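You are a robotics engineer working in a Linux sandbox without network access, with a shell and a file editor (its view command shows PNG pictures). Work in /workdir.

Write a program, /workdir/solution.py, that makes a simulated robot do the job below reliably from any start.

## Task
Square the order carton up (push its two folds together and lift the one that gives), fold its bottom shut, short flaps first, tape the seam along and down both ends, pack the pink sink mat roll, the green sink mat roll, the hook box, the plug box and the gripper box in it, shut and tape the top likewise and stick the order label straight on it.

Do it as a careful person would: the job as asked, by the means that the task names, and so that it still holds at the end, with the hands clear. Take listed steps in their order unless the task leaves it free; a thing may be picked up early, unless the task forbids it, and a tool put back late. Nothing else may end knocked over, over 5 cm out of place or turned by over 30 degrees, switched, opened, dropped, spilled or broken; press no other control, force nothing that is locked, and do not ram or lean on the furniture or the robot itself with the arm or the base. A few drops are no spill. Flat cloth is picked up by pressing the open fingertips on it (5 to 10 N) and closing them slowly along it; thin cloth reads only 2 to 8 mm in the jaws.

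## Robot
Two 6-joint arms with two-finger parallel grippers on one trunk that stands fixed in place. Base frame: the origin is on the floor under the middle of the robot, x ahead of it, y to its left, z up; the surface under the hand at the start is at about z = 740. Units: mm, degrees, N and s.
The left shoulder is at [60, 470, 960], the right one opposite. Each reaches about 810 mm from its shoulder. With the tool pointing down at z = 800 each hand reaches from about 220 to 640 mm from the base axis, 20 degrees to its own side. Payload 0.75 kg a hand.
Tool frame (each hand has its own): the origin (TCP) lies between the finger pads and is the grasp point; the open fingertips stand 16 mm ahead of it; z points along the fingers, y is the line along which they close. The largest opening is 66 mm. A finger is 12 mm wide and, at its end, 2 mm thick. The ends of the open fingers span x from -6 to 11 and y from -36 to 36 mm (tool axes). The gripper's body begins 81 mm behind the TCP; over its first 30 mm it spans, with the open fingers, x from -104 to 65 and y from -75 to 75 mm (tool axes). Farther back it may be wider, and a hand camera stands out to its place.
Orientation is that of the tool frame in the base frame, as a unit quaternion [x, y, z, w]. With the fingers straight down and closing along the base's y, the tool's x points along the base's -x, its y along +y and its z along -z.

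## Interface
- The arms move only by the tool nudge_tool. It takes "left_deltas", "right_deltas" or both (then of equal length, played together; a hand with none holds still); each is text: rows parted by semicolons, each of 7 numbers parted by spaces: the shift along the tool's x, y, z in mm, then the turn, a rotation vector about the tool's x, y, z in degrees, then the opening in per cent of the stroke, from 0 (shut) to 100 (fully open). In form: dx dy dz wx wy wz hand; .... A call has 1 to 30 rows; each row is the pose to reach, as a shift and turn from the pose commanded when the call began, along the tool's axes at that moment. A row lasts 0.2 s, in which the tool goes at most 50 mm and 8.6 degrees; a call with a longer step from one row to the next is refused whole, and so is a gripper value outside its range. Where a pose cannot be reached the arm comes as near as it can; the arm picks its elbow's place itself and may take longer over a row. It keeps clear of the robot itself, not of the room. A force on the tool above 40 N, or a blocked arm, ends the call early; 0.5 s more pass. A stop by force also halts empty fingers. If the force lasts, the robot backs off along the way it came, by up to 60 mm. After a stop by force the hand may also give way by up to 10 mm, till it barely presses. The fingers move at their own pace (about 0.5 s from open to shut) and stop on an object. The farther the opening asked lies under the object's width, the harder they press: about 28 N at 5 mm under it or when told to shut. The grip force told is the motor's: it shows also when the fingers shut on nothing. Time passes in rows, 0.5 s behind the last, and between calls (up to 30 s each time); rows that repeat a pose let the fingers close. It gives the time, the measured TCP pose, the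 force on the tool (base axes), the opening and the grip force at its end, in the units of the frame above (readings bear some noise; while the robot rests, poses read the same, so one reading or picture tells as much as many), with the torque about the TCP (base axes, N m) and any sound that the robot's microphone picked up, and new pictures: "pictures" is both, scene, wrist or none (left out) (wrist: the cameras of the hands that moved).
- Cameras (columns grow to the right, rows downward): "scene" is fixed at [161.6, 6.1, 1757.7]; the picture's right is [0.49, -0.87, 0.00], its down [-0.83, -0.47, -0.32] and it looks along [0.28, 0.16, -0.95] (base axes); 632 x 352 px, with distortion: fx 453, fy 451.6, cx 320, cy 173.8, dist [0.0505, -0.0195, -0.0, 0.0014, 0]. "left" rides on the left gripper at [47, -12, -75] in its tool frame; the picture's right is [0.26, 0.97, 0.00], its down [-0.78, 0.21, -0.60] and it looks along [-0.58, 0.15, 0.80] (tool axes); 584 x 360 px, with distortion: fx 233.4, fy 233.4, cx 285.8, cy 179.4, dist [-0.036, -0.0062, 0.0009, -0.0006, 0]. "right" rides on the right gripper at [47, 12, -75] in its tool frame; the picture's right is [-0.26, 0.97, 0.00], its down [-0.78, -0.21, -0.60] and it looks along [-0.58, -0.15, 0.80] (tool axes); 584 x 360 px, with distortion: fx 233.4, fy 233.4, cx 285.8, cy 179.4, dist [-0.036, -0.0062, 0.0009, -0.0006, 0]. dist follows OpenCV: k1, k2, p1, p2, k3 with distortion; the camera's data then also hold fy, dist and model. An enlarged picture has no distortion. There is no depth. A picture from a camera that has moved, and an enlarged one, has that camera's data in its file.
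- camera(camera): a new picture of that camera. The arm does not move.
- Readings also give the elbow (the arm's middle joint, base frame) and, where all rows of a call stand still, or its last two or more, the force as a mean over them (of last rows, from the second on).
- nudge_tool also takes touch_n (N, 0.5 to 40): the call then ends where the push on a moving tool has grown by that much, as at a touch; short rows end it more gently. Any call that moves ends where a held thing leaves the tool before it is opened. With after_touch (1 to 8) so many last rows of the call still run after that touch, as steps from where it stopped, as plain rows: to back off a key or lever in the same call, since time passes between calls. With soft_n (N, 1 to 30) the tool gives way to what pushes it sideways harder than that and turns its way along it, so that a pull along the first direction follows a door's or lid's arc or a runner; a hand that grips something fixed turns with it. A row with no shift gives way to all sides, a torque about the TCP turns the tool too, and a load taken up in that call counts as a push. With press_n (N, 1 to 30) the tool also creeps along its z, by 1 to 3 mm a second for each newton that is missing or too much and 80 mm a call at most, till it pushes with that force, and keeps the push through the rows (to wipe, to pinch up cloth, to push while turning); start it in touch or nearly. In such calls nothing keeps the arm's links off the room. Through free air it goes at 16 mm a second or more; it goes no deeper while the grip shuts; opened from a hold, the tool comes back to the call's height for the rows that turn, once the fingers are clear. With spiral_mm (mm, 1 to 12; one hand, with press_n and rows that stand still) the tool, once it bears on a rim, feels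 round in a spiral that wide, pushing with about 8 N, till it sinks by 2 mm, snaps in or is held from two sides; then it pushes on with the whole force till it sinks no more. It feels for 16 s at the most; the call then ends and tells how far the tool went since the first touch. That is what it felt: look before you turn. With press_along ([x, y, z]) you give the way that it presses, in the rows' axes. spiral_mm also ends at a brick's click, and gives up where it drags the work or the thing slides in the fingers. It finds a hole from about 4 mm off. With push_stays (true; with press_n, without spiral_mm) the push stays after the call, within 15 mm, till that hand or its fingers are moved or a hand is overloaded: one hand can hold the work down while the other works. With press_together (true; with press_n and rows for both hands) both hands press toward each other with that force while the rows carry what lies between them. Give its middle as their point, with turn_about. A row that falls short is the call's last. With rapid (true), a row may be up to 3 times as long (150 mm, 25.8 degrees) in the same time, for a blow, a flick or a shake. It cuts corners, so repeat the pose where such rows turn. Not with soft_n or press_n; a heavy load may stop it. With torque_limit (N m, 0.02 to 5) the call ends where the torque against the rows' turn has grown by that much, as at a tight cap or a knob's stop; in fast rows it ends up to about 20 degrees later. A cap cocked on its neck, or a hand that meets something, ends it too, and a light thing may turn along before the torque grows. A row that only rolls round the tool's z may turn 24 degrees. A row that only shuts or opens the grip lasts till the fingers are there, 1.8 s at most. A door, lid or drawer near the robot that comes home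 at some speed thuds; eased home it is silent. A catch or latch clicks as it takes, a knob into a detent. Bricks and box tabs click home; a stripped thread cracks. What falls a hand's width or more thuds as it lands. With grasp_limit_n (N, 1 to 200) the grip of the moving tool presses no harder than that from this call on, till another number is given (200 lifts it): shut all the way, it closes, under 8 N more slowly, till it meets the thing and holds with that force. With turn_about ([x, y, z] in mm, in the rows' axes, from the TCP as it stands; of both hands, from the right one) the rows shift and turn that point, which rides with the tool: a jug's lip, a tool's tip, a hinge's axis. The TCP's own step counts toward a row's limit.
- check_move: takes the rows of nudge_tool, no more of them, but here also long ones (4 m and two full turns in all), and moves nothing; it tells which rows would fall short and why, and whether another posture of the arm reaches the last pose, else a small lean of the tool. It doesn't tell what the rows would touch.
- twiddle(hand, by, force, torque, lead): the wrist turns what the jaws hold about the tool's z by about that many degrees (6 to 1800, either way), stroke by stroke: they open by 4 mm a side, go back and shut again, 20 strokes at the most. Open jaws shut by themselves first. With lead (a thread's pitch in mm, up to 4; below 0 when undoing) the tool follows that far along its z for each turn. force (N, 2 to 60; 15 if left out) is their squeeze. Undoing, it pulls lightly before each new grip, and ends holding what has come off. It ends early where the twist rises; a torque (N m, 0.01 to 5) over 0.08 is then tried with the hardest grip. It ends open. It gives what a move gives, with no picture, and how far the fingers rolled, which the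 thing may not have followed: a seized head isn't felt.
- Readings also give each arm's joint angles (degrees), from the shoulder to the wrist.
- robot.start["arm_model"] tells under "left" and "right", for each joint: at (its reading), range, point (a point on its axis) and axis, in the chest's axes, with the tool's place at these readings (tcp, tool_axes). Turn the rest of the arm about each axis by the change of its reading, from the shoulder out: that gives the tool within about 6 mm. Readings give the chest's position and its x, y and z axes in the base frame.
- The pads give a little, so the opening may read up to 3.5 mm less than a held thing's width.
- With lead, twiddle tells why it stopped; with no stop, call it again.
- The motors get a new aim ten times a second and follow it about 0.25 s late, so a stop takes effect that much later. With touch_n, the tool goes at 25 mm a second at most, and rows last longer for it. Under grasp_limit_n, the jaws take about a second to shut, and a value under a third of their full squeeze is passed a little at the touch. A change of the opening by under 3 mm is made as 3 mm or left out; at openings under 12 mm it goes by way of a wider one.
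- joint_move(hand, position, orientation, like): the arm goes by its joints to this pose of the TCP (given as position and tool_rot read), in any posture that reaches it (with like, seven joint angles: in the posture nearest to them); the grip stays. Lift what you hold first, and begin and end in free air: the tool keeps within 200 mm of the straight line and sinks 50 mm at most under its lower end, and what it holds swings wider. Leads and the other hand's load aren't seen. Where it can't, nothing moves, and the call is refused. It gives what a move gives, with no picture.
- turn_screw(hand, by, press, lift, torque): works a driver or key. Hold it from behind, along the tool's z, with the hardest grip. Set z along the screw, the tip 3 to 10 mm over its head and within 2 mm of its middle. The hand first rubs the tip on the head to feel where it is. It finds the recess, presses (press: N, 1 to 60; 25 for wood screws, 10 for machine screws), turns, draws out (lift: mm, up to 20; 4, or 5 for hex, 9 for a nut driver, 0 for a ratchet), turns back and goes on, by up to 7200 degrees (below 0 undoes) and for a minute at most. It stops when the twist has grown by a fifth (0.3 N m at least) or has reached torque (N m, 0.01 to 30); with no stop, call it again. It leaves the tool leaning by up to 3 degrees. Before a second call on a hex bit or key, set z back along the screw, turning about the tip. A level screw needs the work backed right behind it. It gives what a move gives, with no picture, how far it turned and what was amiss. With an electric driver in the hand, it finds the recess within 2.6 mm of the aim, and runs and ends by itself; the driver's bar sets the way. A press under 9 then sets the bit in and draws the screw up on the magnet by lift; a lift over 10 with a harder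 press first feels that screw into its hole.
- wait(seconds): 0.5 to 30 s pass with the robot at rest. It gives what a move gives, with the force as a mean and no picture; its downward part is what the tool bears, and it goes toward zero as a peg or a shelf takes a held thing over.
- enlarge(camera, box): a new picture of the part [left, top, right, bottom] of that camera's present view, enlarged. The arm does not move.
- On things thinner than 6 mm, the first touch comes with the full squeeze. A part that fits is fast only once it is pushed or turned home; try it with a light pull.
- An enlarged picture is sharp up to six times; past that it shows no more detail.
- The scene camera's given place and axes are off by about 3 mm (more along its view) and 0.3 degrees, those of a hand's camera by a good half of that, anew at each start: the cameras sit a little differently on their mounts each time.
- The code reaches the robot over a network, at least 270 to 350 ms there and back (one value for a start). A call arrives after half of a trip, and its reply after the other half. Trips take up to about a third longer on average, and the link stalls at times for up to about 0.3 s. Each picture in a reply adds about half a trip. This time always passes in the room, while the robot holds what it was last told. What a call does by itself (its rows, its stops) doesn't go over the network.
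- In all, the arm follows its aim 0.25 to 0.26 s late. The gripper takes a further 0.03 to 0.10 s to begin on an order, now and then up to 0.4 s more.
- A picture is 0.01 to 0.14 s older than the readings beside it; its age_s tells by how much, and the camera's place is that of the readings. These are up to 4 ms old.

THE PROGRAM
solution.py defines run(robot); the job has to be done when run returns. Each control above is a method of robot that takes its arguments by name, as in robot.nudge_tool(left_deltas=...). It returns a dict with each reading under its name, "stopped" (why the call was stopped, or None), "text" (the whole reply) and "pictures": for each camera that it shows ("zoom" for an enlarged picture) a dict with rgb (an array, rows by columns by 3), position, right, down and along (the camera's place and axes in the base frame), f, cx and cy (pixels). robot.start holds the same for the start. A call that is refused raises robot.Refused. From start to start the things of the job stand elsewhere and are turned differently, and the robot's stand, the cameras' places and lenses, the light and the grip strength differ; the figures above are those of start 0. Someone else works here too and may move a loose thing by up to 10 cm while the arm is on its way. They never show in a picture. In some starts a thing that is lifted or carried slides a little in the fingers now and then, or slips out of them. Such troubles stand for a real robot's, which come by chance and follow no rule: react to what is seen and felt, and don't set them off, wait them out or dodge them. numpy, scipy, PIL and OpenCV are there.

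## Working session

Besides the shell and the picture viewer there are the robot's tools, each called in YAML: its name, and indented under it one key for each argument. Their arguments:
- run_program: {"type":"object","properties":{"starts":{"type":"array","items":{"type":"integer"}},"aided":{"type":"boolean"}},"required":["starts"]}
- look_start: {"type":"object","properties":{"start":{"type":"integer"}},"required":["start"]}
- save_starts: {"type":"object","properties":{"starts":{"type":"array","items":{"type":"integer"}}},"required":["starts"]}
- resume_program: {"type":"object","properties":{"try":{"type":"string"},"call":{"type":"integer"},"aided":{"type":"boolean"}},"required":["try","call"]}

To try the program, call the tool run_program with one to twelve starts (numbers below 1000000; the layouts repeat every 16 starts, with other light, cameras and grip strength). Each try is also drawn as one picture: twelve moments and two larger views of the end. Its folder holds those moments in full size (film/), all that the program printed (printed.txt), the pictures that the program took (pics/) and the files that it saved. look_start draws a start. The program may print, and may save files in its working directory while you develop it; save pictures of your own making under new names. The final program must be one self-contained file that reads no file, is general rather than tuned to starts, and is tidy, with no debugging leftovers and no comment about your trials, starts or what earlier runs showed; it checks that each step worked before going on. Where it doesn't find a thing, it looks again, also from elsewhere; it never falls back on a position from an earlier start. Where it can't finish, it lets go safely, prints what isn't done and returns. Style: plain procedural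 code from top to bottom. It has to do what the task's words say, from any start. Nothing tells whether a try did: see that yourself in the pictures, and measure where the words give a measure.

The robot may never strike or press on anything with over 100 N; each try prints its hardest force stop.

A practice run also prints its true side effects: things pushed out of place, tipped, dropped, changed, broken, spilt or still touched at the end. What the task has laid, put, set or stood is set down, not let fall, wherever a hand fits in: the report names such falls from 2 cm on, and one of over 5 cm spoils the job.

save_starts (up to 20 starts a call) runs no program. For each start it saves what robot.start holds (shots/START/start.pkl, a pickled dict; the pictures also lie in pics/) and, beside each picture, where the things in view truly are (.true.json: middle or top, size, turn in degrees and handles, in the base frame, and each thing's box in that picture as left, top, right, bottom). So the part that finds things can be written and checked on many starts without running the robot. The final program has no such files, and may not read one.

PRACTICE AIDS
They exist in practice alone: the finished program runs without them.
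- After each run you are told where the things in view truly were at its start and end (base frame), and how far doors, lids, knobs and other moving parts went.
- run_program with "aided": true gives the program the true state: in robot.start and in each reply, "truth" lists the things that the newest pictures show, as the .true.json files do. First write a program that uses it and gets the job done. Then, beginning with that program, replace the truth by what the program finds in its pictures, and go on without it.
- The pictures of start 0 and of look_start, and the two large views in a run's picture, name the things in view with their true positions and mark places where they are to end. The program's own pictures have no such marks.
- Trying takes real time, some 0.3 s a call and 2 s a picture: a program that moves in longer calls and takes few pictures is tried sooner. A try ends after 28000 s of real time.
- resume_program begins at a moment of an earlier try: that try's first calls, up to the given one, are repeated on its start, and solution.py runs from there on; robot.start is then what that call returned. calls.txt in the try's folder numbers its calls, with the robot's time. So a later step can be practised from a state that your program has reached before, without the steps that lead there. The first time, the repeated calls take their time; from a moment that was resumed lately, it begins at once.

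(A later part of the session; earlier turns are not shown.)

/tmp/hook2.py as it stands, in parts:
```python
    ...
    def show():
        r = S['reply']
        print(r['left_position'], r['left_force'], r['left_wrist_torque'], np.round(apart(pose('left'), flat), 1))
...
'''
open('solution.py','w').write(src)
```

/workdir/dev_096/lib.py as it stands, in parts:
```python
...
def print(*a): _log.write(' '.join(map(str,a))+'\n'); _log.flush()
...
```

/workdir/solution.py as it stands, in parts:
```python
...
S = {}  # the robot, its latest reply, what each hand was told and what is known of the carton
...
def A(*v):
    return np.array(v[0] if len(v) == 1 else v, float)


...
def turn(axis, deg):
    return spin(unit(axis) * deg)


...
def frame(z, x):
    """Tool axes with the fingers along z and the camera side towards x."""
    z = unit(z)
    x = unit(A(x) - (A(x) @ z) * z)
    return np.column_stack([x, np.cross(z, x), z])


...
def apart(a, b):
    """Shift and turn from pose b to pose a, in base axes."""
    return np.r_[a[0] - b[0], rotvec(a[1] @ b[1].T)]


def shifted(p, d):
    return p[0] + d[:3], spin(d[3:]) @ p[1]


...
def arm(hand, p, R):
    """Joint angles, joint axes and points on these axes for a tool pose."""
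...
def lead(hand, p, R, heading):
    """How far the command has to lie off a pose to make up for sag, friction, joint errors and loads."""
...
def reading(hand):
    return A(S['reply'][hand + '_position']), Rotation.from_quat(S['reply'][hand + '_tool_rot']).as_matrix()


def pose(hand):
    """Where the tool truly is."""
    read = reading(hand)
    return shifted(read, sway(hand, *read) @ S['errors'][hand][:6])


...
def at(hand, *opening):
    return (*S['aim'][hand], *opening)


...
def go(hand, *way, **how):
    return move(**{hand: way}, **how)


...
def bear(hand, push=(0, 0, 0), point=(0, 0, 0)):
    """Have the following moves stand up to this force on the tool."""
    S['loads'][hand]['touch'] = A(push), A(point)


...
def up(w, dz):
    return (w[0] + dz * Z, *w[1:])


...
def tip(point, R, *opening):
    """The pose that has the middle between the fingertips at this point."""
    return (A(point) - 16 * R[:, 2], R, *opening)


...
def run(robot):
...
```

resume_program:
  try: "096_start113"
  call: 952

```text
start 113: the program ran to its end; ended at 1740 s after 2 calls; force stops 0; side effects: order carton front top is still touched; order gun is still touched; picture: runs/102_start113/film.png
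truly, at the start (base frame, mm): order carton middle [396.0, 90.0, 742.0], turned -93.0 degrees; sink mat roll middle [464.0, 300.0, 760.0], turned -169.0 degrees; order carton inside top [351.0, 92.0, 828.0], turned -93.0 degrees; sink mat roll middle [427.0, 418.0, 760.0], turned 2.0 degrees; hook box middle [350.0, -241.0, 757.0], turned -23.0 degrees; plug box middle [447.0, -239.0, 757.0], turned -1.0 degrees; gripper box middle [533.0, -232.0, 755.0], turned 5.0 degrees; order label middle [646.0, 315.0, 815.0], turned -77.0 degrees; order carton back wall middle [388.0, -80.0, 752.0], turned to 178.0 degrees (shut 90.0, open 0.0); order carton back bottom flap middle [294.0, -76.0, 752.0], turned to 0.0 degrees (shut 90.0, open 0.0); order carton back top flap middle [482.0, -84.0, 752.0], turned to 0.0 degrees (shut 90.0, open 0.0); order carton left wall middle [397.0, 125.0, 749.0], turned to 2.0 degrees (shut 90.0, open 0.0); order carton front bottom flap middle [302.0, 94.0, 742.0], turned to 0.0 degrees (shut 90.0, open 0.0); order carton left bottom flap middle [308.0, 129.0, 749.0], turned to 0.0 degrees (shut 90.0, open 0.0); order carton left top flap middle [487.0, 121.0, 749.0], turned to 0.0 degrees (shut 90.0, open 0.0); order carton front top flap middle [490.0, 86.0, 742.0], turned to 0.0 degrees (shut 90.0, open 0.0)
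truly, at the end (base frame, mm): order carton middle [438.0, 109.0, 908.0], turned -14.0 degrees; order carton inside top [419.0, 47.0, 835.0], turned -14.0 degrees; order label middle [646.0, 315.0, 815.0], turned -77.0 degrees; order carton front top flap middle [424.0, 52.0, 939.0], turned to 90.3 degrees (shut 90.0, open 0.0); red tape gun middle [401.0, -24.0, 1122.0], turned -21.0 degrees; order carton right top flap middle [491.0, -6.0, 917.0], turned to 90.0 degrees (shut 90.0, open 0.0); order carton left top flap middle [338.0, 33.0, 923.0], turned to 90.0 degrees (shut 90.0, open 0.0); order carton back top flap middle [404.0, -27.0, 908.0], turned to 90.2 degrees (shut 90.0, open 0.0); order carton left wall middle [299.0, 60.0, 882.0], turned to 89.6 degrees (shut 90.0, open 0.0); order carton back wall middle [396.0, -48.0, 845.0], turned to 90.4 degrees (shut 90.0, open 0.0); leaflet middle [715.0, -6.0, 873.0], turned -90.0 degrees; label feeder middle [671.0, 321.0, 777.0], turned -77.0 degrees
truly, parts that move: order carton back wall turns from 90 (shut) to 0 (open) degrees: 178 at the start, 90.4 to 178 on the way, 90.4 at the end; order carton back bottom flap turns from 90 (shut) to 0 (open) degrees: 0 at the start, 0 to 0 on the way, 0 at the end; order carton back top flap turns from 90 (shut) to 0 (open) degrees: 0 at the start, 0 to 90.2 on the way, 90.2 at the end; order carton left wall turns from 90 (shut) to 0 (open) degrees: 2 at the start, 2 to 89.6 on the way, 89.6 at the end; order carton front bottom flap turns from 90 (shut) to 0 (open) degrees: 0 at the start, 0 to 0 on the way, 0 at the end; order carton left bottom flap turns from 90 (shut) to 0 (open) degrees: 0 at the start, 0 to 0 on the way, 0 at the end; order carton left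 top flap turns from 90 (shut) to 0 (open) degrees: 0 at the start, 0 to 90 on the way, 90 at the end; order carton front top flap turns from 90 (shut) to 0 (open) degrees: 0 at the start, 0 to 90.3 on the way, 90.3 at the end
lead [ -3.6   4.6 -11.1   1.2   0.4  -0.1] off [ 0.   0.   0.   1.9  0.7 -1.9]
[436.4, 77.5, 897.4] [-0.2, 0.3, -6.9] [-0.05, -0.28, 0.02] [ 4.5 16.6 47.8  3.7  1.2 -3. ]
[438.4, 77.0, 952.8] [-0.1, -0.6, -8.4] [0.19, -0.15, 0.02] [  6.5  16.1 103.2   3.9   1.5  -2.7]
```

```bash
cd /workdir && ls runs | cut -c1-3 | uniq -c | tail -22 | tr '\n' ';'; echo; for f in runs/09[02]_*/log.txt runs/08[6-9]_*/log.txt; do [ -f $f ] && grep -A1 -E "^\S* *hold|hold " $f | grep -i hold | cut -c1-170 | sed "s#^#$(dirname $f | cut -c6-) #"; done | head -70; grep -n "def T" -A22 dev/*.py | head -50
```

```text
      1 079;      1 080;      1 081;      4 082;      4 083;      1 084;      1 085;      1 086;     12 087;     12 090;      1 091;     12 092;     12 093;     12 094;      5 095;     12 096;      1 097;      1 098;      1 099;      1 100;      1 101;      1 102;
090_start16 hold t=333 |l p[262,-11,921] m[0,-3,-1] u[0,0,0] F[0,2,1] w66 |r p[484,-40,933] m[4,0,6] u[-4,0,-6] F[1,-2,5] w0 || BB=-56 LB=107 RB=64 sh=88 in[409,-19,921],-179
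090_start16 hold t=493 |l p[393,56,939] m[1,0,-1] u[0,0,0] F[0,3,15] w0 |r p[484,3,1147] m[1,-2,0] u[0,0,0] F[1,-1,6] w20 || BB=90 FB=90 LB=90 RB=90 sh=88 in[398,-21,921],-173
090_start16 hold t=751 |l p[440,61,940] m[1,0,-1] u[0,0,0] F[-1,0,14] w0 |r p[502,-17,1148] m[3,-5,0] u[0,0,0] F[5,3,2] w19 || BB=90 FB=90 LB=90 RB=90 sh=88 in[411,-10,921],-15
090_start16 hold t=1382 |l p[272,-5,838] m[-3,-4,0] u[0,0,0] F[-2,1,0] w66 |r p[487,-53,849] m[2,1,6] u[-2,-1,-6] F[1,-2,5] w0 || FB=90 FT=-56 LB=90 LT=105 RB=90 RT=65 sh=88 in[417,-
090_start16 hold t=1546 |l p[422,60,855] m[-2,-2,-1] u[0,0,0] F[0,3,16] w0 |r p[504,-11,1063] m[6,-6,0] u[0,0,0] F[4,2,2] w22 || BB=90 BT=90 FT=90 LB=90 LT=90 RT=90 sh=89 in[408,-12,
090_start16 hold t=1831 |l p[444,62,855] m[1,1,-1] u[0,0,0] F[1,2,14] w0 |r p[530,-17,1062] m[4,-4,0] u[0,0,0] F[5,1,1] w20 || BT=90 FB=90 FT=90 LT=90 RB=90 RT=90 sh=89 in[420,-10,74
090_start17 hold t=318 |l p[264,-16,922] m[0,-3,0] u[0,0,0] F[-1,3,0] w66 |r p[478,-33,936] m[1,5,8] u[-1,-4,-7] F[0,-2,6] w0 || BB=-55 LB=100 RB=68 sh=88 in[400,-12,921],-179
090_start17 hold t=614 |l p[413,58,940] m[1,0,0] u[0,0,0] F[1,-1,15] w0 |r p[501,-10,1142] m[1,0,0] u[0,0,0] F[4,1,4] w20 || BB=90 FB=90 LB=90 RB=90 sh=90 in[396,-17,921],177
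090_start17 hold t=844 |l p[435,60,940] m[2,0,0] u[0,0,0] F[-2,2,15] w0 |r p[519,-22,1150] m[1,-2,0] u[0,0,0] F[5,2,3] w20 || BB=90 FB=90 LB=90 RB=90 sh=90 in[405,-13,921],-13
090_start17 hold t=1408 |l p[275,-8,838] m[-2,-5,1] u[0,0,0] F[-2,2,0] w66 |r p[487,-42,848] m[2,3,5] u[-2,-3,-5] F[1,0,5] w0 || FB=90 FT=-55 LB=90 LT=104 RB=90 RT=66 sh=90 in[407,-1
090_start17 hold t=1553 |l p[427,62,857] m[2,-1,0] u[0,0,0] F[-3,3,16] w0 |r p[515,-15,1063] m[5,-1,0] u[0,0,0] F[5,2,3] w22 || BB=90 BT=90 FT=90 LT=90 RT=90 sh=90 in[405,-10,748],17
090_start19 hold t=334 |l p[263,-12,920] m[0,-2,-1] u[0,0,0] F[0,1,0] w65 |r p[480,-41,932] m[3,2,4] u[-3,-2,-4] F[0,0,5] w0 || BB=-56 LB=107 RB=67 sh=88 in[403,-16,921],179
090_start19 hold t=503 |l p[415,56,940] m[1,0,0] u[0,0,0] F[3,-1,14] w0 |r p[503,-17,1147] m[4,-4,0] u[0,0,0] F[4,2,4] w20 || BB=90 FB=90 LB=90 RB=90 sh=89 in[400,-21,921],176
090_start19 hold t=728 |l p[435,58,940] m[-1,-2,-1] u[0,0,0] F[0,1,15] w0 |r p[518,-29,1144] m[3,-4,-1] u[0,0,0] F[5,1,4] w22 || BB=90 FB=90 LB=90 RB=90 sh=90 in[408,-9,921],-15
090_start19 hold t=1346 |l p[273,-7,838] m[-3,-5,1] u[0,0,0] F[-2,3,1] w66 |r p[486,-43,847] m[3,1,3] u[-3,-1,-3] F[-2,-1,5] w0 || FB=90 FT=-56 LB=90 LT=108 RB=90 RT=65 sh=90 in[407,
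090_start19 hold t=1516 |l p[420,62,856] m[-1,-1,0] u[0,0,0] F[-4,3,17] w0 |r p[513,-11,1061] m[5,-4,1] u[0,0,0] F[4,2,3] w20 || BB=90 BT=90 FT=90 LT=90 RT=90 sh=90 in[406,-11,748],1
090_start19 hold t=1743 |l p[440,61,856] m[1,1,0] u[0,0,0] F[0,1,16] w0 |r p[523,-25,1056] m[4,-3,0] u[0,0,0] F[4,2,3] w20 || BT=90 FB=90 FT=90 LB=90 LT=90 RT=90 sh=90 in[412,-11,748
090_start22 hold t=306 |l p[265,-9,922] m[0,-2,0] u[0,0,0] F[-2,2,0] w66 |r p[483,-41,932] m[5,2,4] u[-5,-2,-4] F[-3,-3,4] w0 || BB=-55 LB=108 RB=66 sh=88 in[403,-17,921],-179
090_start22 hold t=455 |l p[418,52,939] m[0,-1,-1] u[0,0,0] F[1,-1,14] w0 |r p[502,-24,1140] m[4,-3,0] u[0,0,0] F[4,1,4] w22 || BB=90 FB=90 FT=3 LB=90 RB=90 sh=89 in[400,-25,921],175
090_start22 hold t=678 |l p[437,60,939] m[0,1,-1] u[0,0,0] F[4,-3,14] w0 |r p[505,-27,1145] m[3,-4,0] u[0,0,0] F[4,2,4] w22 || BB=90 FB=90 LB=90 RB=90 sh=89 in[405,-9,921],-15
090_start24 hold t=307 |l p[264,-16,922] m[-1,-4,0] u[0,0,0] F[-2,2,0] w66 |r p[483,-34,927] m[2,4,0] u[-2,-4,0] F[3,2,6] w0 || BB=-56 LB=111 RB=66 sh=88 in[409,-12,921],-179
090_start24 hold t=549 |l p[418,62,940] m[2,-1,-1] u[0,0,0] F[-2,1,15] w0 |r p[504,-14,1145] m[2,-1,0] u[0,0,0] F[4,0,2] w21 || BB=90 FB=90 FT=3 LB=90 RB=90 sh=90 in[406,-10,921],176
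090_start24 hold t=861 |l p[436,61,940] m[2,-1,0] u[0,0,0] F[3,-1,15] w0 |r p[517,-33,1148] m[1,-1,-1] u[0,0,0] F[4,2,3] w22 || BB=90 FB=90 LB=90 RB=90 sh=90 in[410,-8,921],-13
090_start24 hold t=1415 |l p[271,-7,838] m[-3,-4,1] u[0,0,0] F[-3,2,0] w66 |r p[481,-41,848] m[1,4,5] u[-1,-4,-5] F[-1,-2,5] w0 || FB=90 FT=-56 LB=90 LT=104 RB=90 RT=64 sh=90 in[407,
090_start24 hold t=1671 |l p[421,61,856] m[-3,-3,0] u[0,0,0] F[0,1,16] w0 |r p[510,-16,1066] m[3,-4,0] u[0,0,0] F[5,1,2] w22 || BB=90 BT=90 FT=90 LB=90 LT=90 RT=90 sh=90 in[406,-6,74
090_start24 hold t=1982 |l p[442,63,856] m[-1,1,0] u[0,0,0] F[-8,11,16] w0 |r p[520,-30,1066] m[3,-4,0] u[0,0,0] F[4,1,2] w22 || BT=90 FB=90 FT=90 LB=90 LT=90 RT=90 sh=90 in[417,-6,7
090_start25 hold t=346 |l p[261,-19,922] m[-1,-2,0] u[0,0,0] F[-1,2,0] w66 |r p[484,-41,934] m[4,4,6] u[-4,-4,-6] F[0,0,5] w0 || BB=-58 LB=108 RB=64 sh=88 in[409,-23,921],-180
090_start25 hold t=498 |l p[407,50,939] m[-1,-1,-1] u[0,0,0] F[0,-2,14] w0 |r p[487,-17,1148] m[5,-3,-1] u[0,0,0] F[6,2,4] w20 || BB=90 FB=90 FT=4 LB=90 RB=90 sh=90 in[396,-25,921],1
090_start25 hold t=717 |l p[432,60,940] m[1,0,-1] u[0,0,0] F[3,0,14] w0 |r p[504,-19,1146] m[2,-3,-1] u[0,0,0] F[4,2,2] w20 || BB=90 FB=90 LB=90 RB=90 sh=90 in[409,-13,921],-12
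090_start25 hold t=1271 |l p[273,-11,837] m[-4,-5,-1] u[0,0,0] F[-2,2,1] w66 |r p[490,-49,847] m[4,1,4] u[-4,-1,-4] F[2,-2,5] w0 || FB=90 FT=-57 LB=90 LT=111 RB=90 RT=64 sh=90 in[415
090_start25 hold t=1422 |l p[425,62,856] m[1,1,-1] u[0,0,0] F[-3,5,16] w0 |r p[505,-10,1062] m[4,-2,-2] u[0,0,0] F[4,2,4] w20 || BB=90 BT=90 FT=90 LT=90 RT=90 sh=90 in[409,-14,748],1
090_start25 hold t=1658 |l p[442,62,855] m[0,0,-1] u[0,0,0] F[-3,2,16] w0 |r p[523,-19,1068] m[3,-4,-4] u[0,0,0] F[4,2,2] w20 || BT=90 FB=90 FT=90 LB=90 LT=90 RT=90 sh=90 in[419,-11,
090_start26 hold t=326 |l p[261,-11,922] m[-1,-2,0] u[0,0,0] F[-1,2,0] w66 |r p[482,-40,935] m[4,3,8] u[-3,-2,-7] F[1,0,5] w0 || BB=-55 LB=102 RB=68 sh=88 in[402,-13,921],-179
090_start26 hold t=481 |l p[418,62,941] m[1,0,0] u[0,0,0] F[2,-1,15] w0 |r p[508,-8,1146] m[5,-4,0] u[0,0,0] F[6,3,1] w22 || BB=90 FB=90 LB=90 RB=90 sh=89 in[402,-13,921],178
090_start26 hold t=701 |l p[437,59,940] m[1,-1,0] u[0,0,0] F[1,0,15] w0 |r p[510,-32,1157] m[1,-4,0] u[0,0,0] F[4,1,3] w22 || BB=90 FB=90 LB=90 RB=90 sh=89 in[403,-6,921],-14
090_start26 hold t=1251 |l p[274,-4,839] m[-1,-3,1] u[0,0,0] F[-2,2,0] w66 |r p[488,-42,848] m[4,2,5] u[-4,-2,-5] F[0,0,4] w0 || FB=90 FT=-56 LB=90 LT=106 RB=90 RT=63 sh=89 in[408,-1
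090_start26 hold t=1412 |l p[424,65,857] m[-1,-2,0] u[0,0,0] F[-3,4,17] w0 |r p[512,-9,1064] m[5,-4,-1] u[0,0,0] F[4,1,3] w22 || BB=90 BT=90 FT=90 LT=90 RT=90 sh=89 in[405,-3,748],17
090_start27 hold t=316 |l p[264,-11,923] m[0,-3,1] u[0,0,0] F[0,2,0] w66 |r p[483,-42,934] m[2,3,7] u[-2,-3,-7] F[1,0,5] w0 || BB=-56 LB=106 RB=67 sh=90 in[400,-18,921],178
090_start27 hold t=470 |l p[407,53,939] m[0,-2,-1] u[0,0,0] F[2,1,15] w0 |r p[490,-15,1145] m[2,-2,0] u[0,0,0] F[2,1,3] w22 || BB=90 FB=90 FT=5 LB=90 RB=90 sh=89 in[392,-23,921],177
090_start27 hold t=682 |l p[440,60,940] m[0,-1,0] u[0,0,0] F[3,-2,10] w0 |r p[516,-29,1145] m[5,-4,0] u[0,0,0] F[5,2,5] w20 || BB=90 FB=90 LB=90 RB=90 sh=89 in[407,-9,921],-15
090_start27 hold t=1215 |l p[270,-7,839] m[-2,-3,1] u[0,0,0] F[-2,3,1] w66 |r p[482,-55,847] m[1,3,3] u[-1,-3,-3] F[0,-2,5] w0 || FB=90 FT=-57 LB=90 LT=108 RB=90 RT=64 sh=89 in[407,-
090_start27 hold t=1416 |l p[424,54,856] m[1,1,0] u[0,0,0] F[0,1,15] w0 |r p[505,-26,1060] m[3,-2,0] u[0,0,0] F[4,2,3] w20 || BB=90 BT=90 FT=90 LT=90 RT=90 sh=89 in[399,-20,748],172
090_start27 hold t=1650 |l p[438,62,855] m[-2,0,-1] u[0,0,0] F[-2,2,16] w0 |r p[512,-19,1063] m[4,-3,0] u[0,0,0] F[4,2,4] w19 || BT=90 FB=90 FT=90 LB=90 LT=90 RT=90 sh=89 in[412,-10,
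090_start39 hold t=322 |l p[263,-12,921] m[0,-4,-1] u[0,0,0] F[-1,3,0] w66 |r p[478,-43,933] m[2,3,5] u[-2,-3,-5] F[1,-1,7] w0 || BB=-57 LB=107 RB=68 sh=88 in[399,-25,921],-180
090_start39 hold t=475 |l p[411,48,941] m[1,0,1] u[0,0,0] F[1,-1,16] w0 |r p[490,-20,1143] m[4,-3,-1] u[0,0,0] F[5,2,4] w20 || BB=90 FB=90 LB=90 RB=90 sh=89 in[392,-27,921],175
090_start39 hold t=693 |l p[435,59,941] m[-1,-3,0] u[0,0,0] F[1,1,16] w0 |r p[510,-22,1141] m[4,-3,0] u[0,0,0] F[3,1,3] w20 || BB=90 FB=90 LB=90 RB=90 sh=89 in[405,-14,921],-14
090_start39 hold t=1312 |l p[273,-4,837] m[-1,-3,-1] u[0,0,0] F[-2,1,1] w66 |r p[486,-39,846] m[3,3,3] u[-3,-3,-3] F[-1,-3,4] w0 || FB=90 FT=-56 LB=90 LT=111 RB=90 RT=64 sh=89 in[405
090_start39 hold t=1464 |l p[421,67,857] m[1,0,1] u[0,0,0] F[-3,3,17] w0 |r p[507,3,1061] m[3,-3,0] u[0,0,0] F[5,1,4] w18 || BB=90 BT=90 FT=90 LT=90 RT=90 sh=89 in[401,-11,748],175
090_start39 hold t=1683 |l p[438,62,856] m[-1,-1,0] u[0,0,0] F[0,0,17] w0 |r p[515,-13,1060] m[5,-2,0] u[0,0,0] F[4,2,4] w19 || BT=90 FB=90 FT=90 LB=90 LT=90 RT=90 sh=89 in[411,-13,7
090_start42 hold t=439 |l p[264,-11,921] m[0,-2,-1] u[0,0,0] F[-1,3,0] w66 |r p[483,-40,935] m[3,4,8] u[-3,-4,-7] F[1,0,6] w0 || BB=-55 LB=103 RB=66 sh=88 in[404,-14,921],-180
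090_start42 hold t=619 |l p[408,54,941] m[2,-1,0] u[0,0,0] F[2,-1,15] w0 |r p[487,-11,1156] m[2,-2,0] u[0,0,0] F[6,2,4] w20 || BB=90 FB=90 LB=90 RB=90 sh=90 in[391,-15,921],177
090_start42 hold t=876 |l p[428,59,941] m[2,-1,0] u[0,0,0] F[1,0,15] w0 |r p[496,-21,1147] m[4,-3,0] u[0,0,0] F[5,2,4] w22 || BB=90 FB=90 LB=90 RB=90 sh=90 in[398,-8,921],168
090_start42 hold t=1172 |l p[437,55,941] m[-2,-3,0] u[0,0,0] F[2,-1,16] w0 |r p[504,-29,1148] m[4,-4,0] u[0,0,0] F[4,2,2] w22 || BB=90 FB=90 LB=90 RB=90 sh=90 in[406,-8,921],-14
090_start42 hold t=1815 |l p[272,-5,837] m[-2,-3,-1] u[0,0,0] F[-2,2,1] w66 |r p[486,-47,846] m[3,3,3] u[-3,-3,-3] F[-3,-3,5] w0 || FB=90 FT=-56 LB=90 LT=109 RB=90 RT=65 sh=90 in[406
090_start42 hold t=1966 |l p[420,56,857] m[1,0,1] u[0,0,0] F[-2,3,18] w0 |r p[499,-19,1063] m[5,-3,0] u[0,0,0] F[6,3,3] w20 || BB=90 BT=90 FT=90 LB=90 LT=90 RT=90 sh=90 in[397,-11,74
090_start42 hold t=2225 |l p[442,59,857] m[1,0,1] u[0,0,0] F[-5,5,17] w0 |r p[511,-21,1064] m[6,-4,0] u[0,0,0] F[5,0,3] w20 || BT=90 FB=90 FT=90 LB=90 LT=90 RT=90 sh=90 in[411,-8,748
090_start50 hold t=360 |l p[264,-13,922] m[0,-3,0] u[0,0,0] F[-2,4,0] w66 |r p[481,-48,933] m[4,0,6] u[-4,0,-6] F[1,0,6] w0 || BB=-56 LB=108 RB=66 sh=88 in[401,-22,921],179
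090_start50 hold t=508 |l p[414,53,940] m[2,-1,0] u[0,0,0] F[3,0,15] w0 |r p[488,-14,1145] m[3,-4,0] u[0,0,0] F[4,1,4] w19 || BB=90 FB=90 LB=90 RB=90 sh=90 in[394,-21,921],175
090_start50 hold t=816 |l p[428,61,940] m[0,-3,0] u[0,0,0] F[0,0,13] w0 |r p[493,-17,1145] m[3,-6,0] u[0,0,0] F[4,0,4] w19 || BB=90 FB=90 LB=90 RB=90 sh=90 in[397,-8,921],165
090_start50 hold t=1003 |l p[429,66,940] m[1,1,0] u[0,0,0] F[-3,3,15] w0 |r p[492,-15,1147] m[4,-5,0] u[0,0,0] F[4,1,3] w19 || BB=90 FB=90 LB=90 RB=90 sh=90 in[397,-8,921],165
090_start50 hold t=1206 |l p[428,62,940] m[-1,-2,0] u[0,0,0] F[0,0,14] w0 |r p[493,-16,1145] m[4,-3,0] u[0,0,0] F[4,1,2] w19 || BB=90 FB=90 LB=90 RB=90 sh=90 in[397,-6,921],165
090_start50 hold t=1394 |l p[428,64,940] m[0,-2,0] u[0,0,0] F[0,2,14] w0 |r p[497,-19,1145] m[5,-5,0] u[0,0,0] F[4,2,4] w19 || BB=90 FB=90 LB=90 RB=90 sh=90 in[397,-5,921],165
092_start17 hold t=318 |l p[263,-12,921] m[0,-3,-1] u[0,0,0] F[-1,1,0] w66 |r p[475,-41,933] m[0,1,5] u[0,-1,-5] F[2,0,5] w0 || BB=-54 LB=104 RB=66 sh=88 in[397,-18,921],-179
092_start17 hold t=570 |l p[412,50,940] m[-1,-2,0] u[0,0,0] F[1,0,15] w0 |r p[505,-22,1141] m[1,-2,0] u[0,0,0] F[6,2,3] w22 || BB=90 FB=90 LB=90 RB=90 sh=89 in[397,-23,921],177
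092_start17 hold t=780 |l p[433,59,940] m[0,-2,0] u[0,0,0] F[1,0,14] w0 |r p[516,-25,1145] m[3,-2,-1] u[0,0,0] F[4,2,4] w22 || BB=90 FB=90 LB=90 RB=90 sh=89 in[402,-10,921],-14
092_start17 hold t=1309 |l p[273,-7,838] m[-3,-3,1] u[0,0,0] F[-2,1,2] w66 |r p[483,-42,847] m[1,2,4] u[-1,-2,-4] F[0,-1,5] w0 || FB=90 FT=-55 LB=90 LT=106 RB=90 RT=65 sh=89 in[405,-
092_start17 hold t=1457 |l p[423,63,856] m[1,1,0] u[0,0,0] F[-2,5,14] w0 |r p[504,-7,1062] m[2,-1,0] u[0,0,0] F[5,2,4] w19 || BB=90 BT=90 FT=90 LT=90 RT=90 sh=89 in[401,-11,748],174
092_start17 hold t=1668 |l p[438,61,856] m[0,0,0] u[0,0,0] F[0,3,16] w0 |r p[527,-23,1061] m[3,-2,0] u[0,0,0] F[5,2,3] w22 || BT=90 FB=90 FT=90 LB=90 LT=90 RT=90 sh=89 in[410,-10,748
092_start18 hold t=332 |l p[263,-7,922] m[0,-2,0] u[0,0,0] F[0,3,0] w66 |r p[484,-42,933] m[5,1,6] u[-5,-1,-6] F[0,-2,4] w0 || BB=-56 LB=108 RB=65 sh=88 in[400,-20,921],180
092_start18 hold t=490 |l p[409,64,941] m[0,-1,0] u[0,0,0] F[-3,2,16] w0 |r p[490,-7,1144] m[3,-5,0] u[0,0,0] F[5,1,4] w20 || BB=90 FB=90 FT=3 LB=90 RB=90 sh=89 in[391,-15,921],177
dev/aid.py:42:def T(tag,*more,pic=False,hands=HANDS):
dev/aid.py-43-    if tag in('calib','recognise','lay out','note'): return print(tag,*more)
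dev/aid.py-44-    if pic: snap()
dev/aid.py-45-    s=' '.join(map(str,(tag,*more)))+f" t={S['reply'].get('time_s'):.0f}"
dev/aid.py-46-    for h in ([hands] if isinstance(hands,str) else hands):
dev/aid.py-47-        s+=f" |{h[0]} p{i0(pose(h)[0])} m{i0(miss(h))} u{i0(S['push'][h][:3])} F{i0(force(h))} w{width(h):.0f}"
dev/aid.py-48-    print(s,'|| '+told() if S['robot'].fresh else '')
dev/aid.py-49-_looks=[]
dev/aid.py-50-def LOOK(model,guess,spread,cams,x,found):
dev/aid.py-51-    print('  look',model.__name__,i0(guess),'->',f1(x[:4]),i0(x[4:]),i0(found),'||',told())
dev/aid.py-52-    _looks.append(dict(model=model.__name__,upright=S.get('upright'),guess=A(guess),spread=spread,x=x.copy(),truth=S['robot'].truth,cams=[{**c,'rgb':np.clip(c['rgb'],0,255).astype(np.uint8)} for c in cams]))
dev/aid.py-53-    pickle.dump(_looks,open('looks.pkl','wb'))
dev/aid.py-54-def flaps(*a): pass
dev/aid.py:55:def TWIST(): return 'tz%.2f/%.2f q4=%d'%(rotvec(reading('right')[1].T@S['told']['right'][1])[2]/5,A(S['reply']['right_wrist_torque'])@reading('right')[1][:,2],S['reply']['right_joint angles'][4])
dev/aid.py-56-_guns=[]
dev/aid.py-57-def PEEK(): print('peek',GUN([view('scene',roller()+S['aim']['right'][1][:,0]*90,150),view('left'),view('right')]))
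dev/aid.py-58-def GUN(cams=None):
dev/aid.py-59-    if cams: _guns.append(([{**c,'rgb':np.clip(c['rgb'],0,255).astype(np.uint8)} for c in cams],pose('right'),truth(),S['seat'].copy(),S['panels'])); pickle.dump(_guns,open('gun.pkl','wb'))
dev/aid.py-60-    g=truth().get('red tape gun'); p,R=pose('right')
dev/aid.py-61-    if not g: return 'nogun'
dev/aid.py-62-    return f"handle{f1(R.T@(A(g['handles'][0])-p))} centre{f1(R.T@(A(g['centre'])-p))}"
dev/aid.py-63-def WHERE(name):
dev/aid.py-64-    return [i0(t['centre']) for t in S['robot'].truth if t['name'][-8:]==name[-8:]]
dev/aid.py-65-def LB(): return [(i0(x['centre']),round(x['yaw']+90,1),x.get('tilt'),i0(x['foot_top_z'])) for x in S['robot'].truth if x['name']=='order label']
dev/aid.py-66-_walls=[]
dev/aid.py-67-def WALL(cam,edge,t):
dev/aid.py-68-    y,z=np.meshgrid(np.arange(-70,70,.7),np.arange(10,-110,-.7))
dev/aid.py-69-    im=sample(cam['rgb'],project(cam,edge+y[...,None]*t+z[...,None]*Z)); im=np.clip(im*(170/np.percentile(im,90)),0,255).astype(np.uint8)
dev/aid.py-70-    for k in range(0,110,20): cv2.line(im,(0,int((10+k)/.7)),(10,int((10+k)/.7)),(255,0,0))
dev/aid.py-71-    _walls.append(im); cv2.imwrite('walls.png',np.hstack(_walls)[...,::-1])
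dev/aid.py-72-def RL():
dev/aid.py-73-    Tt=truth(); g=Tt.get('red tape gun'); c=Tt.get('inside')
dev/aid.py-74-    if not g or not c: return ''
dev/aid.py-75-    yaw=wrap(c['yaw'],180); M=turn(Z,yaw); cen,h=A(g['centre']),A(g['handles'][0])
dev/aid.py-76-    R=pose('right')[1]; d=unit(cen-h); n=R@gun_in_hand(S['seat'])[1][:,2]; n=unit(n-(n@d)*d)
dev/aid.py-77-    u=turn(n,-np.degrees(np.arctan2(18,88.5)))@d; v=np.cross(n,u)
--
dev/dry.py:81:def T(*a,**k): pass
dev/dry.py-82-def ck(*a): pass
dev/dry.py-83-def snap(*a,**k): pass
dev/dry.py-84-def wait(*a): pass
dev/dry.py-85-def hcam(*a): pass
dev/dry.py-86-def hzoom(*a): pass
dev/dry.py-87-def box(zh=None): return DRY['C'].copy(),X,Y
dev/dry.py-88-def flaps(*a): DRY['ang']=list(a)
dev/dry.py-89-S['shoulder']={h:A(60,470*SIDE[h],960) for h in HANDS}; S['errors']={'scene':np.zeros(6),'left':np.zeros(12),'right':np.zeros(12)}
dev/dry.py-90-
dev/dry.py-91-def GL(*a,**k): pass
dev/dry.py-92-def gunparts():
dev/dry.py-93-    th=np.radians(np.arange(0,360,15)); P=[]
```

```bash
cd /workdir && cat > /tmp/hook3.py <<'E'
import sys, subprocess
subprocess.run(['python3','/tmp/hook2.py','pass'])
src=open('solution.py').read()
src=src[:src.index('    pass\n    show()')]
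src+='''    R0 = reading('left')[1]
    S['reply'] = robot.nudge_tool(left_deltas=';'.join('%%.1f %%.1f %%.1f 0 0 0 0' %% tuple(R0.T @ [0, 0, z]) for z in (22, 45, 60, 75, 90)))
    S['loads']['left'].clear()
    S['aim']['left'] = pose('left')
    S['heading']['left'] = np.sign(arm('left', *up(at('left'), 4))[0] - arm('left', *at('left'))[0])
    S['told']['left'] = shifted(at('left'), lead('left', *at('left'), S['heading']['left']))
    e = turn(Z, -13) @ X
    point = flat[0] + 16 * flat[1][:, 2] + 4 * Z - 6 * Y
    for tilt, forces in %s:
        for F in forces:
            w = tip(point, turn(e, -tilt) @ frame(-Z, -e), 0)
            go('left', up(w, 40), step=15, fix=1)
            go('left', up(w, 4), step=10, give=0)
            bear('left', F * Z, 16 * Z)
            go('left', w, step=10, give=0)
            z0, f0 = (pose('left')[0] + 16 * pose('left')[1][:, 2] - point), S['reply']['left_force']
            go('left', *[shifted(w, A(dx, dy, 0, 0, 0, 0)) for dx, dy in ((8, 0), (0, -10), (-8, 0), (0, 10), (0, 0))], step=10, give=0)
            z1, f1, st = (pose('left')[0] + 16 * pose('left')[1][:, 2] - point), S['reply']['left_force'], S['reply']['stopped']
            point = point + z1 * A(1, 1, 0)
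            bear('left')
            go('left', up(at('left'), 60), step=15, give=0)
            fz = S['reply']['left_force'][2]
            print(tilt, F, np.round(z0, 1), f0, np.round(z1, 1), f1, st, 'after', fz, np.round(arm('left', *w)[0]))
            if fz < -5.5:
                go('left', up(at('left'), 60), step=15, give=0)
                print('caught?', S['reply']['left_force'])
                if S['reply']['left_force'][2] < -6.5:
                    return
''' % sys.argv[1]
open('solution.py','w').write(src)
E
python3 /tmp/hook3.py "[(65,(10,16,22,28)),(55,(10,16,22,28)),(45,(10,16,22,28)),(30,(10,16,22,28))]" && python3 -c "import ast;ast.parse(open('solution.py').read())"
```

```text
(no output)
```

resume_program:
  try: "096_start113"
  call: 952

```text
start 113: the program crashed; ended at 1748 s after 7 calls; force stops 0; side effects: order gun is still touched; picture: runs/103_start113/film.png
truly, at the start (base frame, mm): order carton middle [396.0, 90.0, 742.0], turned -93.0 degrees; sink mat roll middle [464.0, 300.0, 760.0], turned -169.0 degrees; order carton inside top [351.0, 92.0, 828.0], turned -93.0 degrees; sink mat roll middle [427.0, 418.0, 760.0], turned 2.0 degrees; hook box middle [350.0, -241.0, 757.0], turned -23.0 degrees; plug box middle [447.0, -239.0, 757.0], turned -1.0 degrees; gripper box middle [533.0, -232.0, 755.0], turned 5.0 degrees; order label middle [646.0, 315.0, 815.0], turned -77.0 degrees; order carton back wall middle [388.0, -80.0, 752.0], turned to 178.0 degrees (shut 90.0, open 0.0); order carton back bottom flap middle [294.0, -76.0, 752.0], turned to 0.0 degrees (shut 90.0, open 0.0); order carton back top flap middle [482.0, -84.0, 752.0], turned to 0.0 degrees (shut 90.0, open 0.0);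 order carton left wall middle [397.0, 125.0, 749.0], turned to 2.0 degrees (shut 90.0, open 0.0); order carton front bottom flap middle [302.0, 94.0, 742.0], turned to 0.0 degrees (shut 90.0, open 0.0); order carton left bottom flap middle [308.0, 129.0, 749.0], turned to 0.0 degrees (shut 90.0, open 0.0); order carton left top flap middle [487.0, 121.0, 749.0], turned to 0.0 degrees (shut 90.0, open 0.0); order carton front top flap middle [490.0, 86.0, 742.0], turned to 0.0 degrees (shut 90.0, open 0.0)
truly, at the end (base frame, mm): order carton middle [425.0, 81.0, 792.0], turned -13.0 degrees; order label middle [646.0, 315.0, 815.0], turned -77.0 degrees; order carton front top flap middle [415.0, 39.0, 843.0], turned to 90.3 degrees (shut 90.0, open 0.0); red tape gun middle [401.0, -25.0, 1126.0], turned -18.0 degrees; order carton right top flap middle [483.0, -21.0, 839.0], turned to 90.0 degrees (shut 90.0, open 0.0); order carton back top flap middle [397.0, -46.0, 843.0], turned to 90.2 degrees (shut 90.0, open 0.0); order carton left top flap middle [329.0, 14.0, 839.0], turned to 90.0 degrees (shut 90.0, open 0.0); order carton left wall middle [287.0, 23.0, 792.0], turned to 89.6 degrees (shut 90.0, open 0.0); leaflet middle [715.0, -6.0, 873.0], turned -90.0 degrees; label feeder middle [671.0, 321.0, 777.0], turned -77.0 degrees
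truly, parts that move: order carton back wall turns from 90 (shut) to 0 (open) degrees: 178 at the start, 178 to 178 on the way, 178 at the end; order carton back bottom flap turns from 90 (shut) to 0 (open) degrees: 0 at the start, 0 to 0 on the way, 0 at the end; order carton back top flap turns from 90 (shut) to 0 (open) degrees: 0 at the start, 0 to 90.2 on the way, 90.2 at the end; order carton left wall turns from 90 (shut) to 0 (open) degrees: 2 at the start, 2 to 89.6 on the way, 89.6 at the end; order carton front bottom flap turns from 90 (shut) to 0 (open) degrees: 0 at the start, 0 to 0 on the way, 0 at the end; order carton left bottom flap turns from 90 (shut) to 0 (open) degrees: 0 at the start, 0 to 0 on the way, 0 at the end; order carton left top flap turns from 90 (shut) to 0 (open) degrees: 0 at the start, 0 to 90 on the way, 90 at the end; order carton front top flap turns from 90 (shut) to 0 (open) degrees: 0 at the start, 0 to 90.3 on the way, 90.3 at the end
lead [ -3.6   4.6 -11.1   1.2   0.4  -0.1] off [ 0.   0.   0.   1.9  0.7 -1.9]
Traceback (most recent call last):
  File "solution.py", line 1958, in run
    print(tilt, F, np.round(z0, 1), f0, np.round(z1, 1), f1, st, 'after', fz, np.round(arm('left', *w)[0]))
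                                                                                       ~~~^^^^^^^^^^^^
TypeError: arm() takes 3 positional arguments but 4 were given
```

```bash
cd /workdir && sed -i "s/arm('left', \*w)\[0\]/arm('left', *w[:2])[0]/" /tmp/hook3.py && python3 /tmp/hook3.py "[(65,(10,16,22,28)),(55,(10,16,22,28)),(45,(10,16,22,28)),(30,(10,16,22,28))]" && python3 -c "import ast;ast.parse(open('solution.py').read())"
```

```text
(no output)
```

resume_program:
  try: "096_start113"
  call: 952

```text
start 113: the program ran to its end; ended at 1767 s after 19 calls; force stops 0; side effects: order carton front top is still touched; order gun is still touched; picture: runs/104_start113/film.png
truly, at the start (base frame, mm): order carton middle [396.0, 90.0, 742.0], turned -93.0 degrees; sink mat roll middle [464.0, 300.0, 760.0], turned -169.0 degrees; order carton inside top [351.0, 92.0, 828.0], turned -93.0 degrees; sink mat roll middle [427.0, 418.0, 760.0], turned 2.0 degrees; hook box middle [350.0, -241.0, 757.0], turned -23.0 degrees; plug box middle [447.0, -239.0, 757.0], turned -1.0 degrees; gripper box middle [533.0, -232.0, 755.0], turned 5.0 degrees; order label middle [646.0, 315.0, 815.0], turned -77.0 degrees; order carton back wall middle [388.0, -80.0, 752.0], turned to 178.0 degrees (shut 90.0, open 0.0); order carton back bottom flap middle [294.0, -76.0, 752.0], turned to 0.0 degrees (shut 90.0, open 0.0); order carton back top flap middle [482.0, -84.0, 752.0], turned to 0.0 degrees (shut 90.0, open 0.0); order carton left wall middle [397.0, 125.0, 749.0], turned to 2.0 degrees (shut 90.0, open 0.0); order carton front bottom flap middle [302.0, 94.0, 742.0], turned to 0.0 degrees (shut 90.0, open 0.0); order carton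 left bottom flap middle [308.0, 129.0, 749.0], turned to 0.0 degrees (shut 90.0, open 0.0); order carton left top flap middle [487.0, 121.0, 749.0], turned to 0.0 degrees (shut 90.0, open 0.0); order carton front top flap middle [490.0, 86.0, 742.0], turned to 0.0 degrees (shut 90.0, open 0.0)
truly, at the end (base frame, mm): order carton middle [420.0, 82.0, 901.0], turned -15.0 degrees; order carton inside top [397.0, -3.0, 858.0], turned -15.0 degrees; order label middle [646.0, 315.0, 815.0], turned -77.0 degrees; order carton front top flap middle [409.0, 40.0, 952.0], turned to 90.2 degrees (shut 90.0, open 0.0); red tape gun middle [402.0, -25.0, 1131.0], turned -15.0 degrees; order carton right top flap middle [474.0, -23.0, 948.0], turned to 89.9 degrees (shut 90.0, open 0.0); order carton back top flap middle [388.0, -44.0, 954.0], turned to 90.2 degrees (shut 90.0, open 0.0); order carton left top flap middle [323.0, 19.0, 950.0], turned to 89.9 degrees (shut 90.0, open 0.0); order carton back wall middle [376.0, -86.0, 904.0], turned to 90.4 degrees (shut 90.0, open 0.0); order carton left wall middle [280.0, 29.0, 904.0], turned to 89.6 degrees (shut 90.0, open 0.0); leaflet middle [715.0, -6.0, 873.0], turned -90.0 degrees; label feeder middle [671.0, 321.0, 777.0], turned -77.0 degrees
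truly, parts that move: order carton back wall turns from 90 (shut) to 0 (open) degrees: 178 at the start, 90.4 to 178 on the way, 90.4 at the end; order carton back bottom flap turns from 90 (shut) to 0 (open) degrees: 0 at the start, 0 to 0 on the way, 0 at the end; order carton back top flap turns from 90 (shut) to 0 (open) degrees: 0 at the start, 0 to 90.2 on the way, 90.2 at the end; order carton left wall turns from 90 (shut) to 0 (open) degrees: 2 at the start, 2 to 89.6 on the way, 89.6 at the end; order carton front bottom flap turns from 90 (shut) to 0 (open) degrees: 0 at the start, 0 to 0 on the way, 0 at the end; order carton left bottom flap turns from 90 (shut) to 0 (open) degrees: 0 at the start, 0 to 0 on the way, 0 at the end; order carton left top flap turns from 90 (shut) to 0 (open) degrees: 0 at the start, 0 to 90 on the way, 89.9 at the end; order carton front top flap turns from 90 (shut) to 0 (open) degrees: 0 at the start, 0 to 90.3 on the way, 90.2 at the end
lead [ -3.6   4.6 -11.1   1.2   0.4  -0.1] off [ 0.   0.   0.   1.9  0.7 -1.9]
65 10 [ 1.4  2.  -3.7] [-5.4, 7.1, 13.6] [ 0.6  1.4 -3.7] [-8.6, 6.7, 14.2] None after -2.9 [-30.  55.  76. -81.  62.  36.]
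65 16 [ 3.2  2.1 -3.8] [-4.9, 7.8, 21.4] [ 3.7  1.7 -3.7] [-9.1, 9.1, 21.6] None after -2.9 [-30.  55.  76. -81.  62.  36.]
65 22 [ 2.4  0.1 -4.2] [-6.8, 8.1, 30.9] [ 5.7  0.5 -4.2] [-11.8, 7.4, 29.3] None after -8.5 [-29.  56.  76. -80.  62.  35.]
caught? [0.1, -0.1, -8.8]
```

```bash
cd /workdir && cat > /tmp/hook4.py <<'E'
import sys, subprocess
subprocess.run(['python3','/tmp/hook2.py','pass'])
src=open('solution.py').read()
src=src[:src.index('    pass\n    show()')]
src+='''    bear('left')
    go('left', up(at('left'), 60), step=15, give=0)
    show()
    e = turn(Z, -13) @ X
    t = np.cross(Z, e)
    point = flat[0] + 16 * flat[1][:, 2] - 10 * Z
    def P(tilt=45, yaw=0, pitch=0, d=(0, 0, 0), g=0):
        return tip(point + A(d), turn(Z, yaw) @ turn(t, pitch) @ turn(e, -tilt) @ frame(-Z, -e), g)
    def caught():
        go('left', up(at('left'), 70), step=15, give=0)
        fz = S['reply']['left_force'][2]
        return fz < -5.2, fz
    for name, way in %s:
        go('left', P(d=(0, 0, 60)), P(), step=10, give=0)
        f = S['reply']['left_force']
        go('left', *way, step=8, deg=5, give=0)
        still, fz = caught()
        print(name, f, 'still caught' if still else 'FREE', fz)
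        if not still:
            go('left', P(d=(0, 0, 60)), step=10, give=0)
            for F in (24, 28):
                go('left', P(d=(0, 0, 14)), step=10, give=0)
                bear('left', F * Z, 16 * Z)
                go('left', P(d=(0, 0, 10)), P(d=(8, 0, 10)), P(d=(0, -10, 10)), P(d=(0, 0, 10)), step=10, give=0)
                f = S['reply']['left_force']
                bear('left')
                still, fz = caught()
                print('  pressed', f, still, fz)
                if still:
                    break
''' % sys.argv[1]
open('solution.py','w').write(src)
E
python3 /tmp/hook4.py "[('open',[P(g=100)]*4),('upright',[P(10)]),('flatter',[P(68)]),('pitch+',[P(pitch=25)]),('pitch-',[P(pitch=-25)]),('yaw',[P(yaw=25),P(yaw=-25),P()])]" && python3 -c "import ast;ast.parse(open('solution.py').read())"
```

```text
(no output)
```

resume_program:
  try: "096_start113"
  call: 952

```text
start 113: the program ran to its end; ended at 1801 s after 31 calls; force stops 0; side effects: order carton front top is still touched; order gun is still touched; picture: runs/105_start113/film.png
truly, at the start (base frame, mm): order carton middle [396.0, 90.0, 742.0], turned -93.0 degrees; sink mat roll middle [464.0, 300.0, 760.0], turned -169.0 degrees; order carton inside top [351.0, 92.0, 828.0], turned -93.0 degrees; sink mat roll middle [427.0, 418.0, 760.0], turned 2.0 degrees; hook box middle [350.0, -241.0, 757.0], turned -23.0 degrees; plug box middle [447.0, -239.0, 757.0], turned -1.0 degrees; gripper box middle [533.0, -232.0, 755.0], turned 5.0 degrees; order label middle [646.0, 315.0, 815.0], turned -77.0 degrees; order carton back wall middle [388.0, -80.0, 752.0], turned to 178.0 degrees (shut 90.0, open 0.0); order carton back bottom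 flap middle [294.0, -76.0, 752.0], turned to 0.0 degrees (shut 90.0, open 0.0); order carton back top flap middle [482.0, -84.0, 752.0], turned to 0.0 degrees (shut 90.0, open 0.0); order carton left wall middle [397.0, 125.0, 749.0], turned to 2.0 degrees (shut 90.0, open 0.0); order carton front bottom flap middle [302.0, 94.0, 742.0], turned to 0.0 degrees (shut 90.0, open 0.0); order carton left bottom flap middle [308.0, 129.0, 749.0], turned to 0.0 degrees (shut 90.0, open 0.0); order carton left top flap middle [487.0, 121.0, 749.0], turned to 0.0 degrees (shut 90.0, open 0.0); order carton front top flap middle [490.0, 86.0, 742.0], turned to 0.0 degrees (shut 90.0, open 0.0)
truly, at the end (base frame, mm): order carton middle [443.0, 87.0, 850.0], turned -13.0 degrees; order label middle [646.0, 315.0, 815.0], turned -77.0 degrees; order carton front top flap middle [430.0, 30.0, 883.0], turned to 90.2 degrees (shut 90.0, open 0.0); red tape gun middle [400.0, -25.0, 1134.0], turned -8.0 degrees; order carton left top flap middle [345.0, 9.0, 865.0], turned to 89.9 degrees (shut 90.0, open 0.0); order carton right top flap middle [498.0, -27.0, 863.0], turned to 89.9 degrees (shut 90.0, open 0.0); order carton back top flap middle [412.0, -50.0, 852.0], turned to 90.1 degrees (shut 90.0, open 0.0); order carton left wall middle [306.0, 35.0, 821.0], turned to 89.6 degrees (shut 90.0, open 0.0); leaflet middle [715.0, -6.0, 873.0], turned -90.0 degrees; label feeder middle [671.0, 321.0, 777.0], turned -77.0 degrees
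truly, parts that move: order carton back wall turns from 90 (shut) to 0 (open) degrees: 178 at the start, 178 to 178 on the way, 178 at the end; order carton back bottom flap turns from 90 (shut) to 0 (open) degrees: 0 at the start, 0 to 0 on the way, 0 at the end; order carton back top flap turns from 90 (shut) to 0 (open) degrees: 0 at the start, 0 to 90.2 on the way, 90.1 at the end; order carton left wall turns from 90 (shut) to 0 (open) degrees: 2 at the start, 2 to 89.6 on the way, 89.6 at the end; order carton front bottom flap turns from 90 (shut) to 0 (open) degrees: 0 at the start, 0 to 0 on the way, 0 at the end; order carton left bottom flap turns from 90 (shut) to 0 (open) degrees: 0 at the start, 0 to 0 on the way, 0 at the end; order carton left top flap turns from 90 (shut) to 0 (open) degrees: 0 at the start, 0 to 90 on the way, 89.9 at the end; order carton front top flap turns from 90 (shut) to 0 (open) degrees: 0 at the start, 0 to 90.3 on the way, 90.2 at the end
lead [ -3.6   4.6 -11.1   1.2   0.4  -0.1] off [ 0.   0.   0.   1.9  0.7 -1.9]
[435.1, 59.7, 895.1] [0.1, 0.5, -6.6] [-0.13, -0.35, -0.01] [ 3.2 -1.2 45.5  3.2  0.8 -2.4]
open [-2.9, 5.0, 12.9] still caught -6.3
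upright [-1.4, 4.8, 13.2] still caught -5.8
flatter [-1.6, 0.9, 12.3] FREE -3.1
  pressed [5.0, -4.0, 25.1] True -8.7
pitch+ [0.4, 4.6, 13.0] FREE -2.3
  pressed [3.6, -4.1, 26.5] True -9.3
pitch- [-1.7, 5.5, 13.6] FREE -3.1
  pressed [5.1, -5.0, 25.6] True -8.4
yaw [-1.3, 5.6, 12.7] still caught -6.9
```

```bash
cd /workdir && cat > /tmp/hook5.py <<'E'
import sys, subprocess
subprocess.run(['python3','/tmp/hook2.py','pass'])
src=open('solution.py').read()
src=src[:src.index('    pass\n    show()')]
src+='''    e = turn(Z, -13) @ X
    t = np.cross(Z, e)
    point = flat[0] + 16 * flat[1][:, 2]
    def P(tilt=45, y=0, z=0):
        return tip(point + y * t + z * Z, turn(e, -tilt) @ frame(-Z, -e), 0)
    def off(y, z):
        go('left', P(%s, y, z), deg=5, give=0)
        f = S['reply']['left_force']
        d = np.round(apart(pose('left'), P(%s, y, z)), 1)
        bear('left')
        go('left', up(at('left'), 60), step=15, give=0)
        fz = S['reply']['left_force'][2]
        print(y, 'rocked', f, d, 'CAUGHT' if fz < -5.2 else 'free', fz, np.round(arm('left', *P(%s, y, z)[:2])[0]))
        return fz < -5.2
    off(0, 0)
    robot.camera(camera='scene')
    for y in (0, -6, 6, -12, 0, 10, -3):
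        go('left', P(45, y, 40), step=15, fix=1)
        go('left', P(45, y, 8), step=10, give=0)
        bear('left', 24 * Z, 16 * Z)
        go('left', P(45, y, 0), P(45, y - 8, 0), P(45, y + 8, 0), P(45, y, 0), step=10, give=0)
        print('  pressed', S['reply']['left_force'], S['reply']['stopped'])
        bear('left', 10 * Z, 16 * Z)
        go('left', P(45, y, 2), give=0)
        if off(y, 2):
            break
''' % ((sys.argv[1],)*3)
open('solution.py','w').write(src)
E
python3 /tmp/hook5.py 75 && python3 -c "import ast;ast.parse(open('solution.py').read())"
```

```text
(no output)
```

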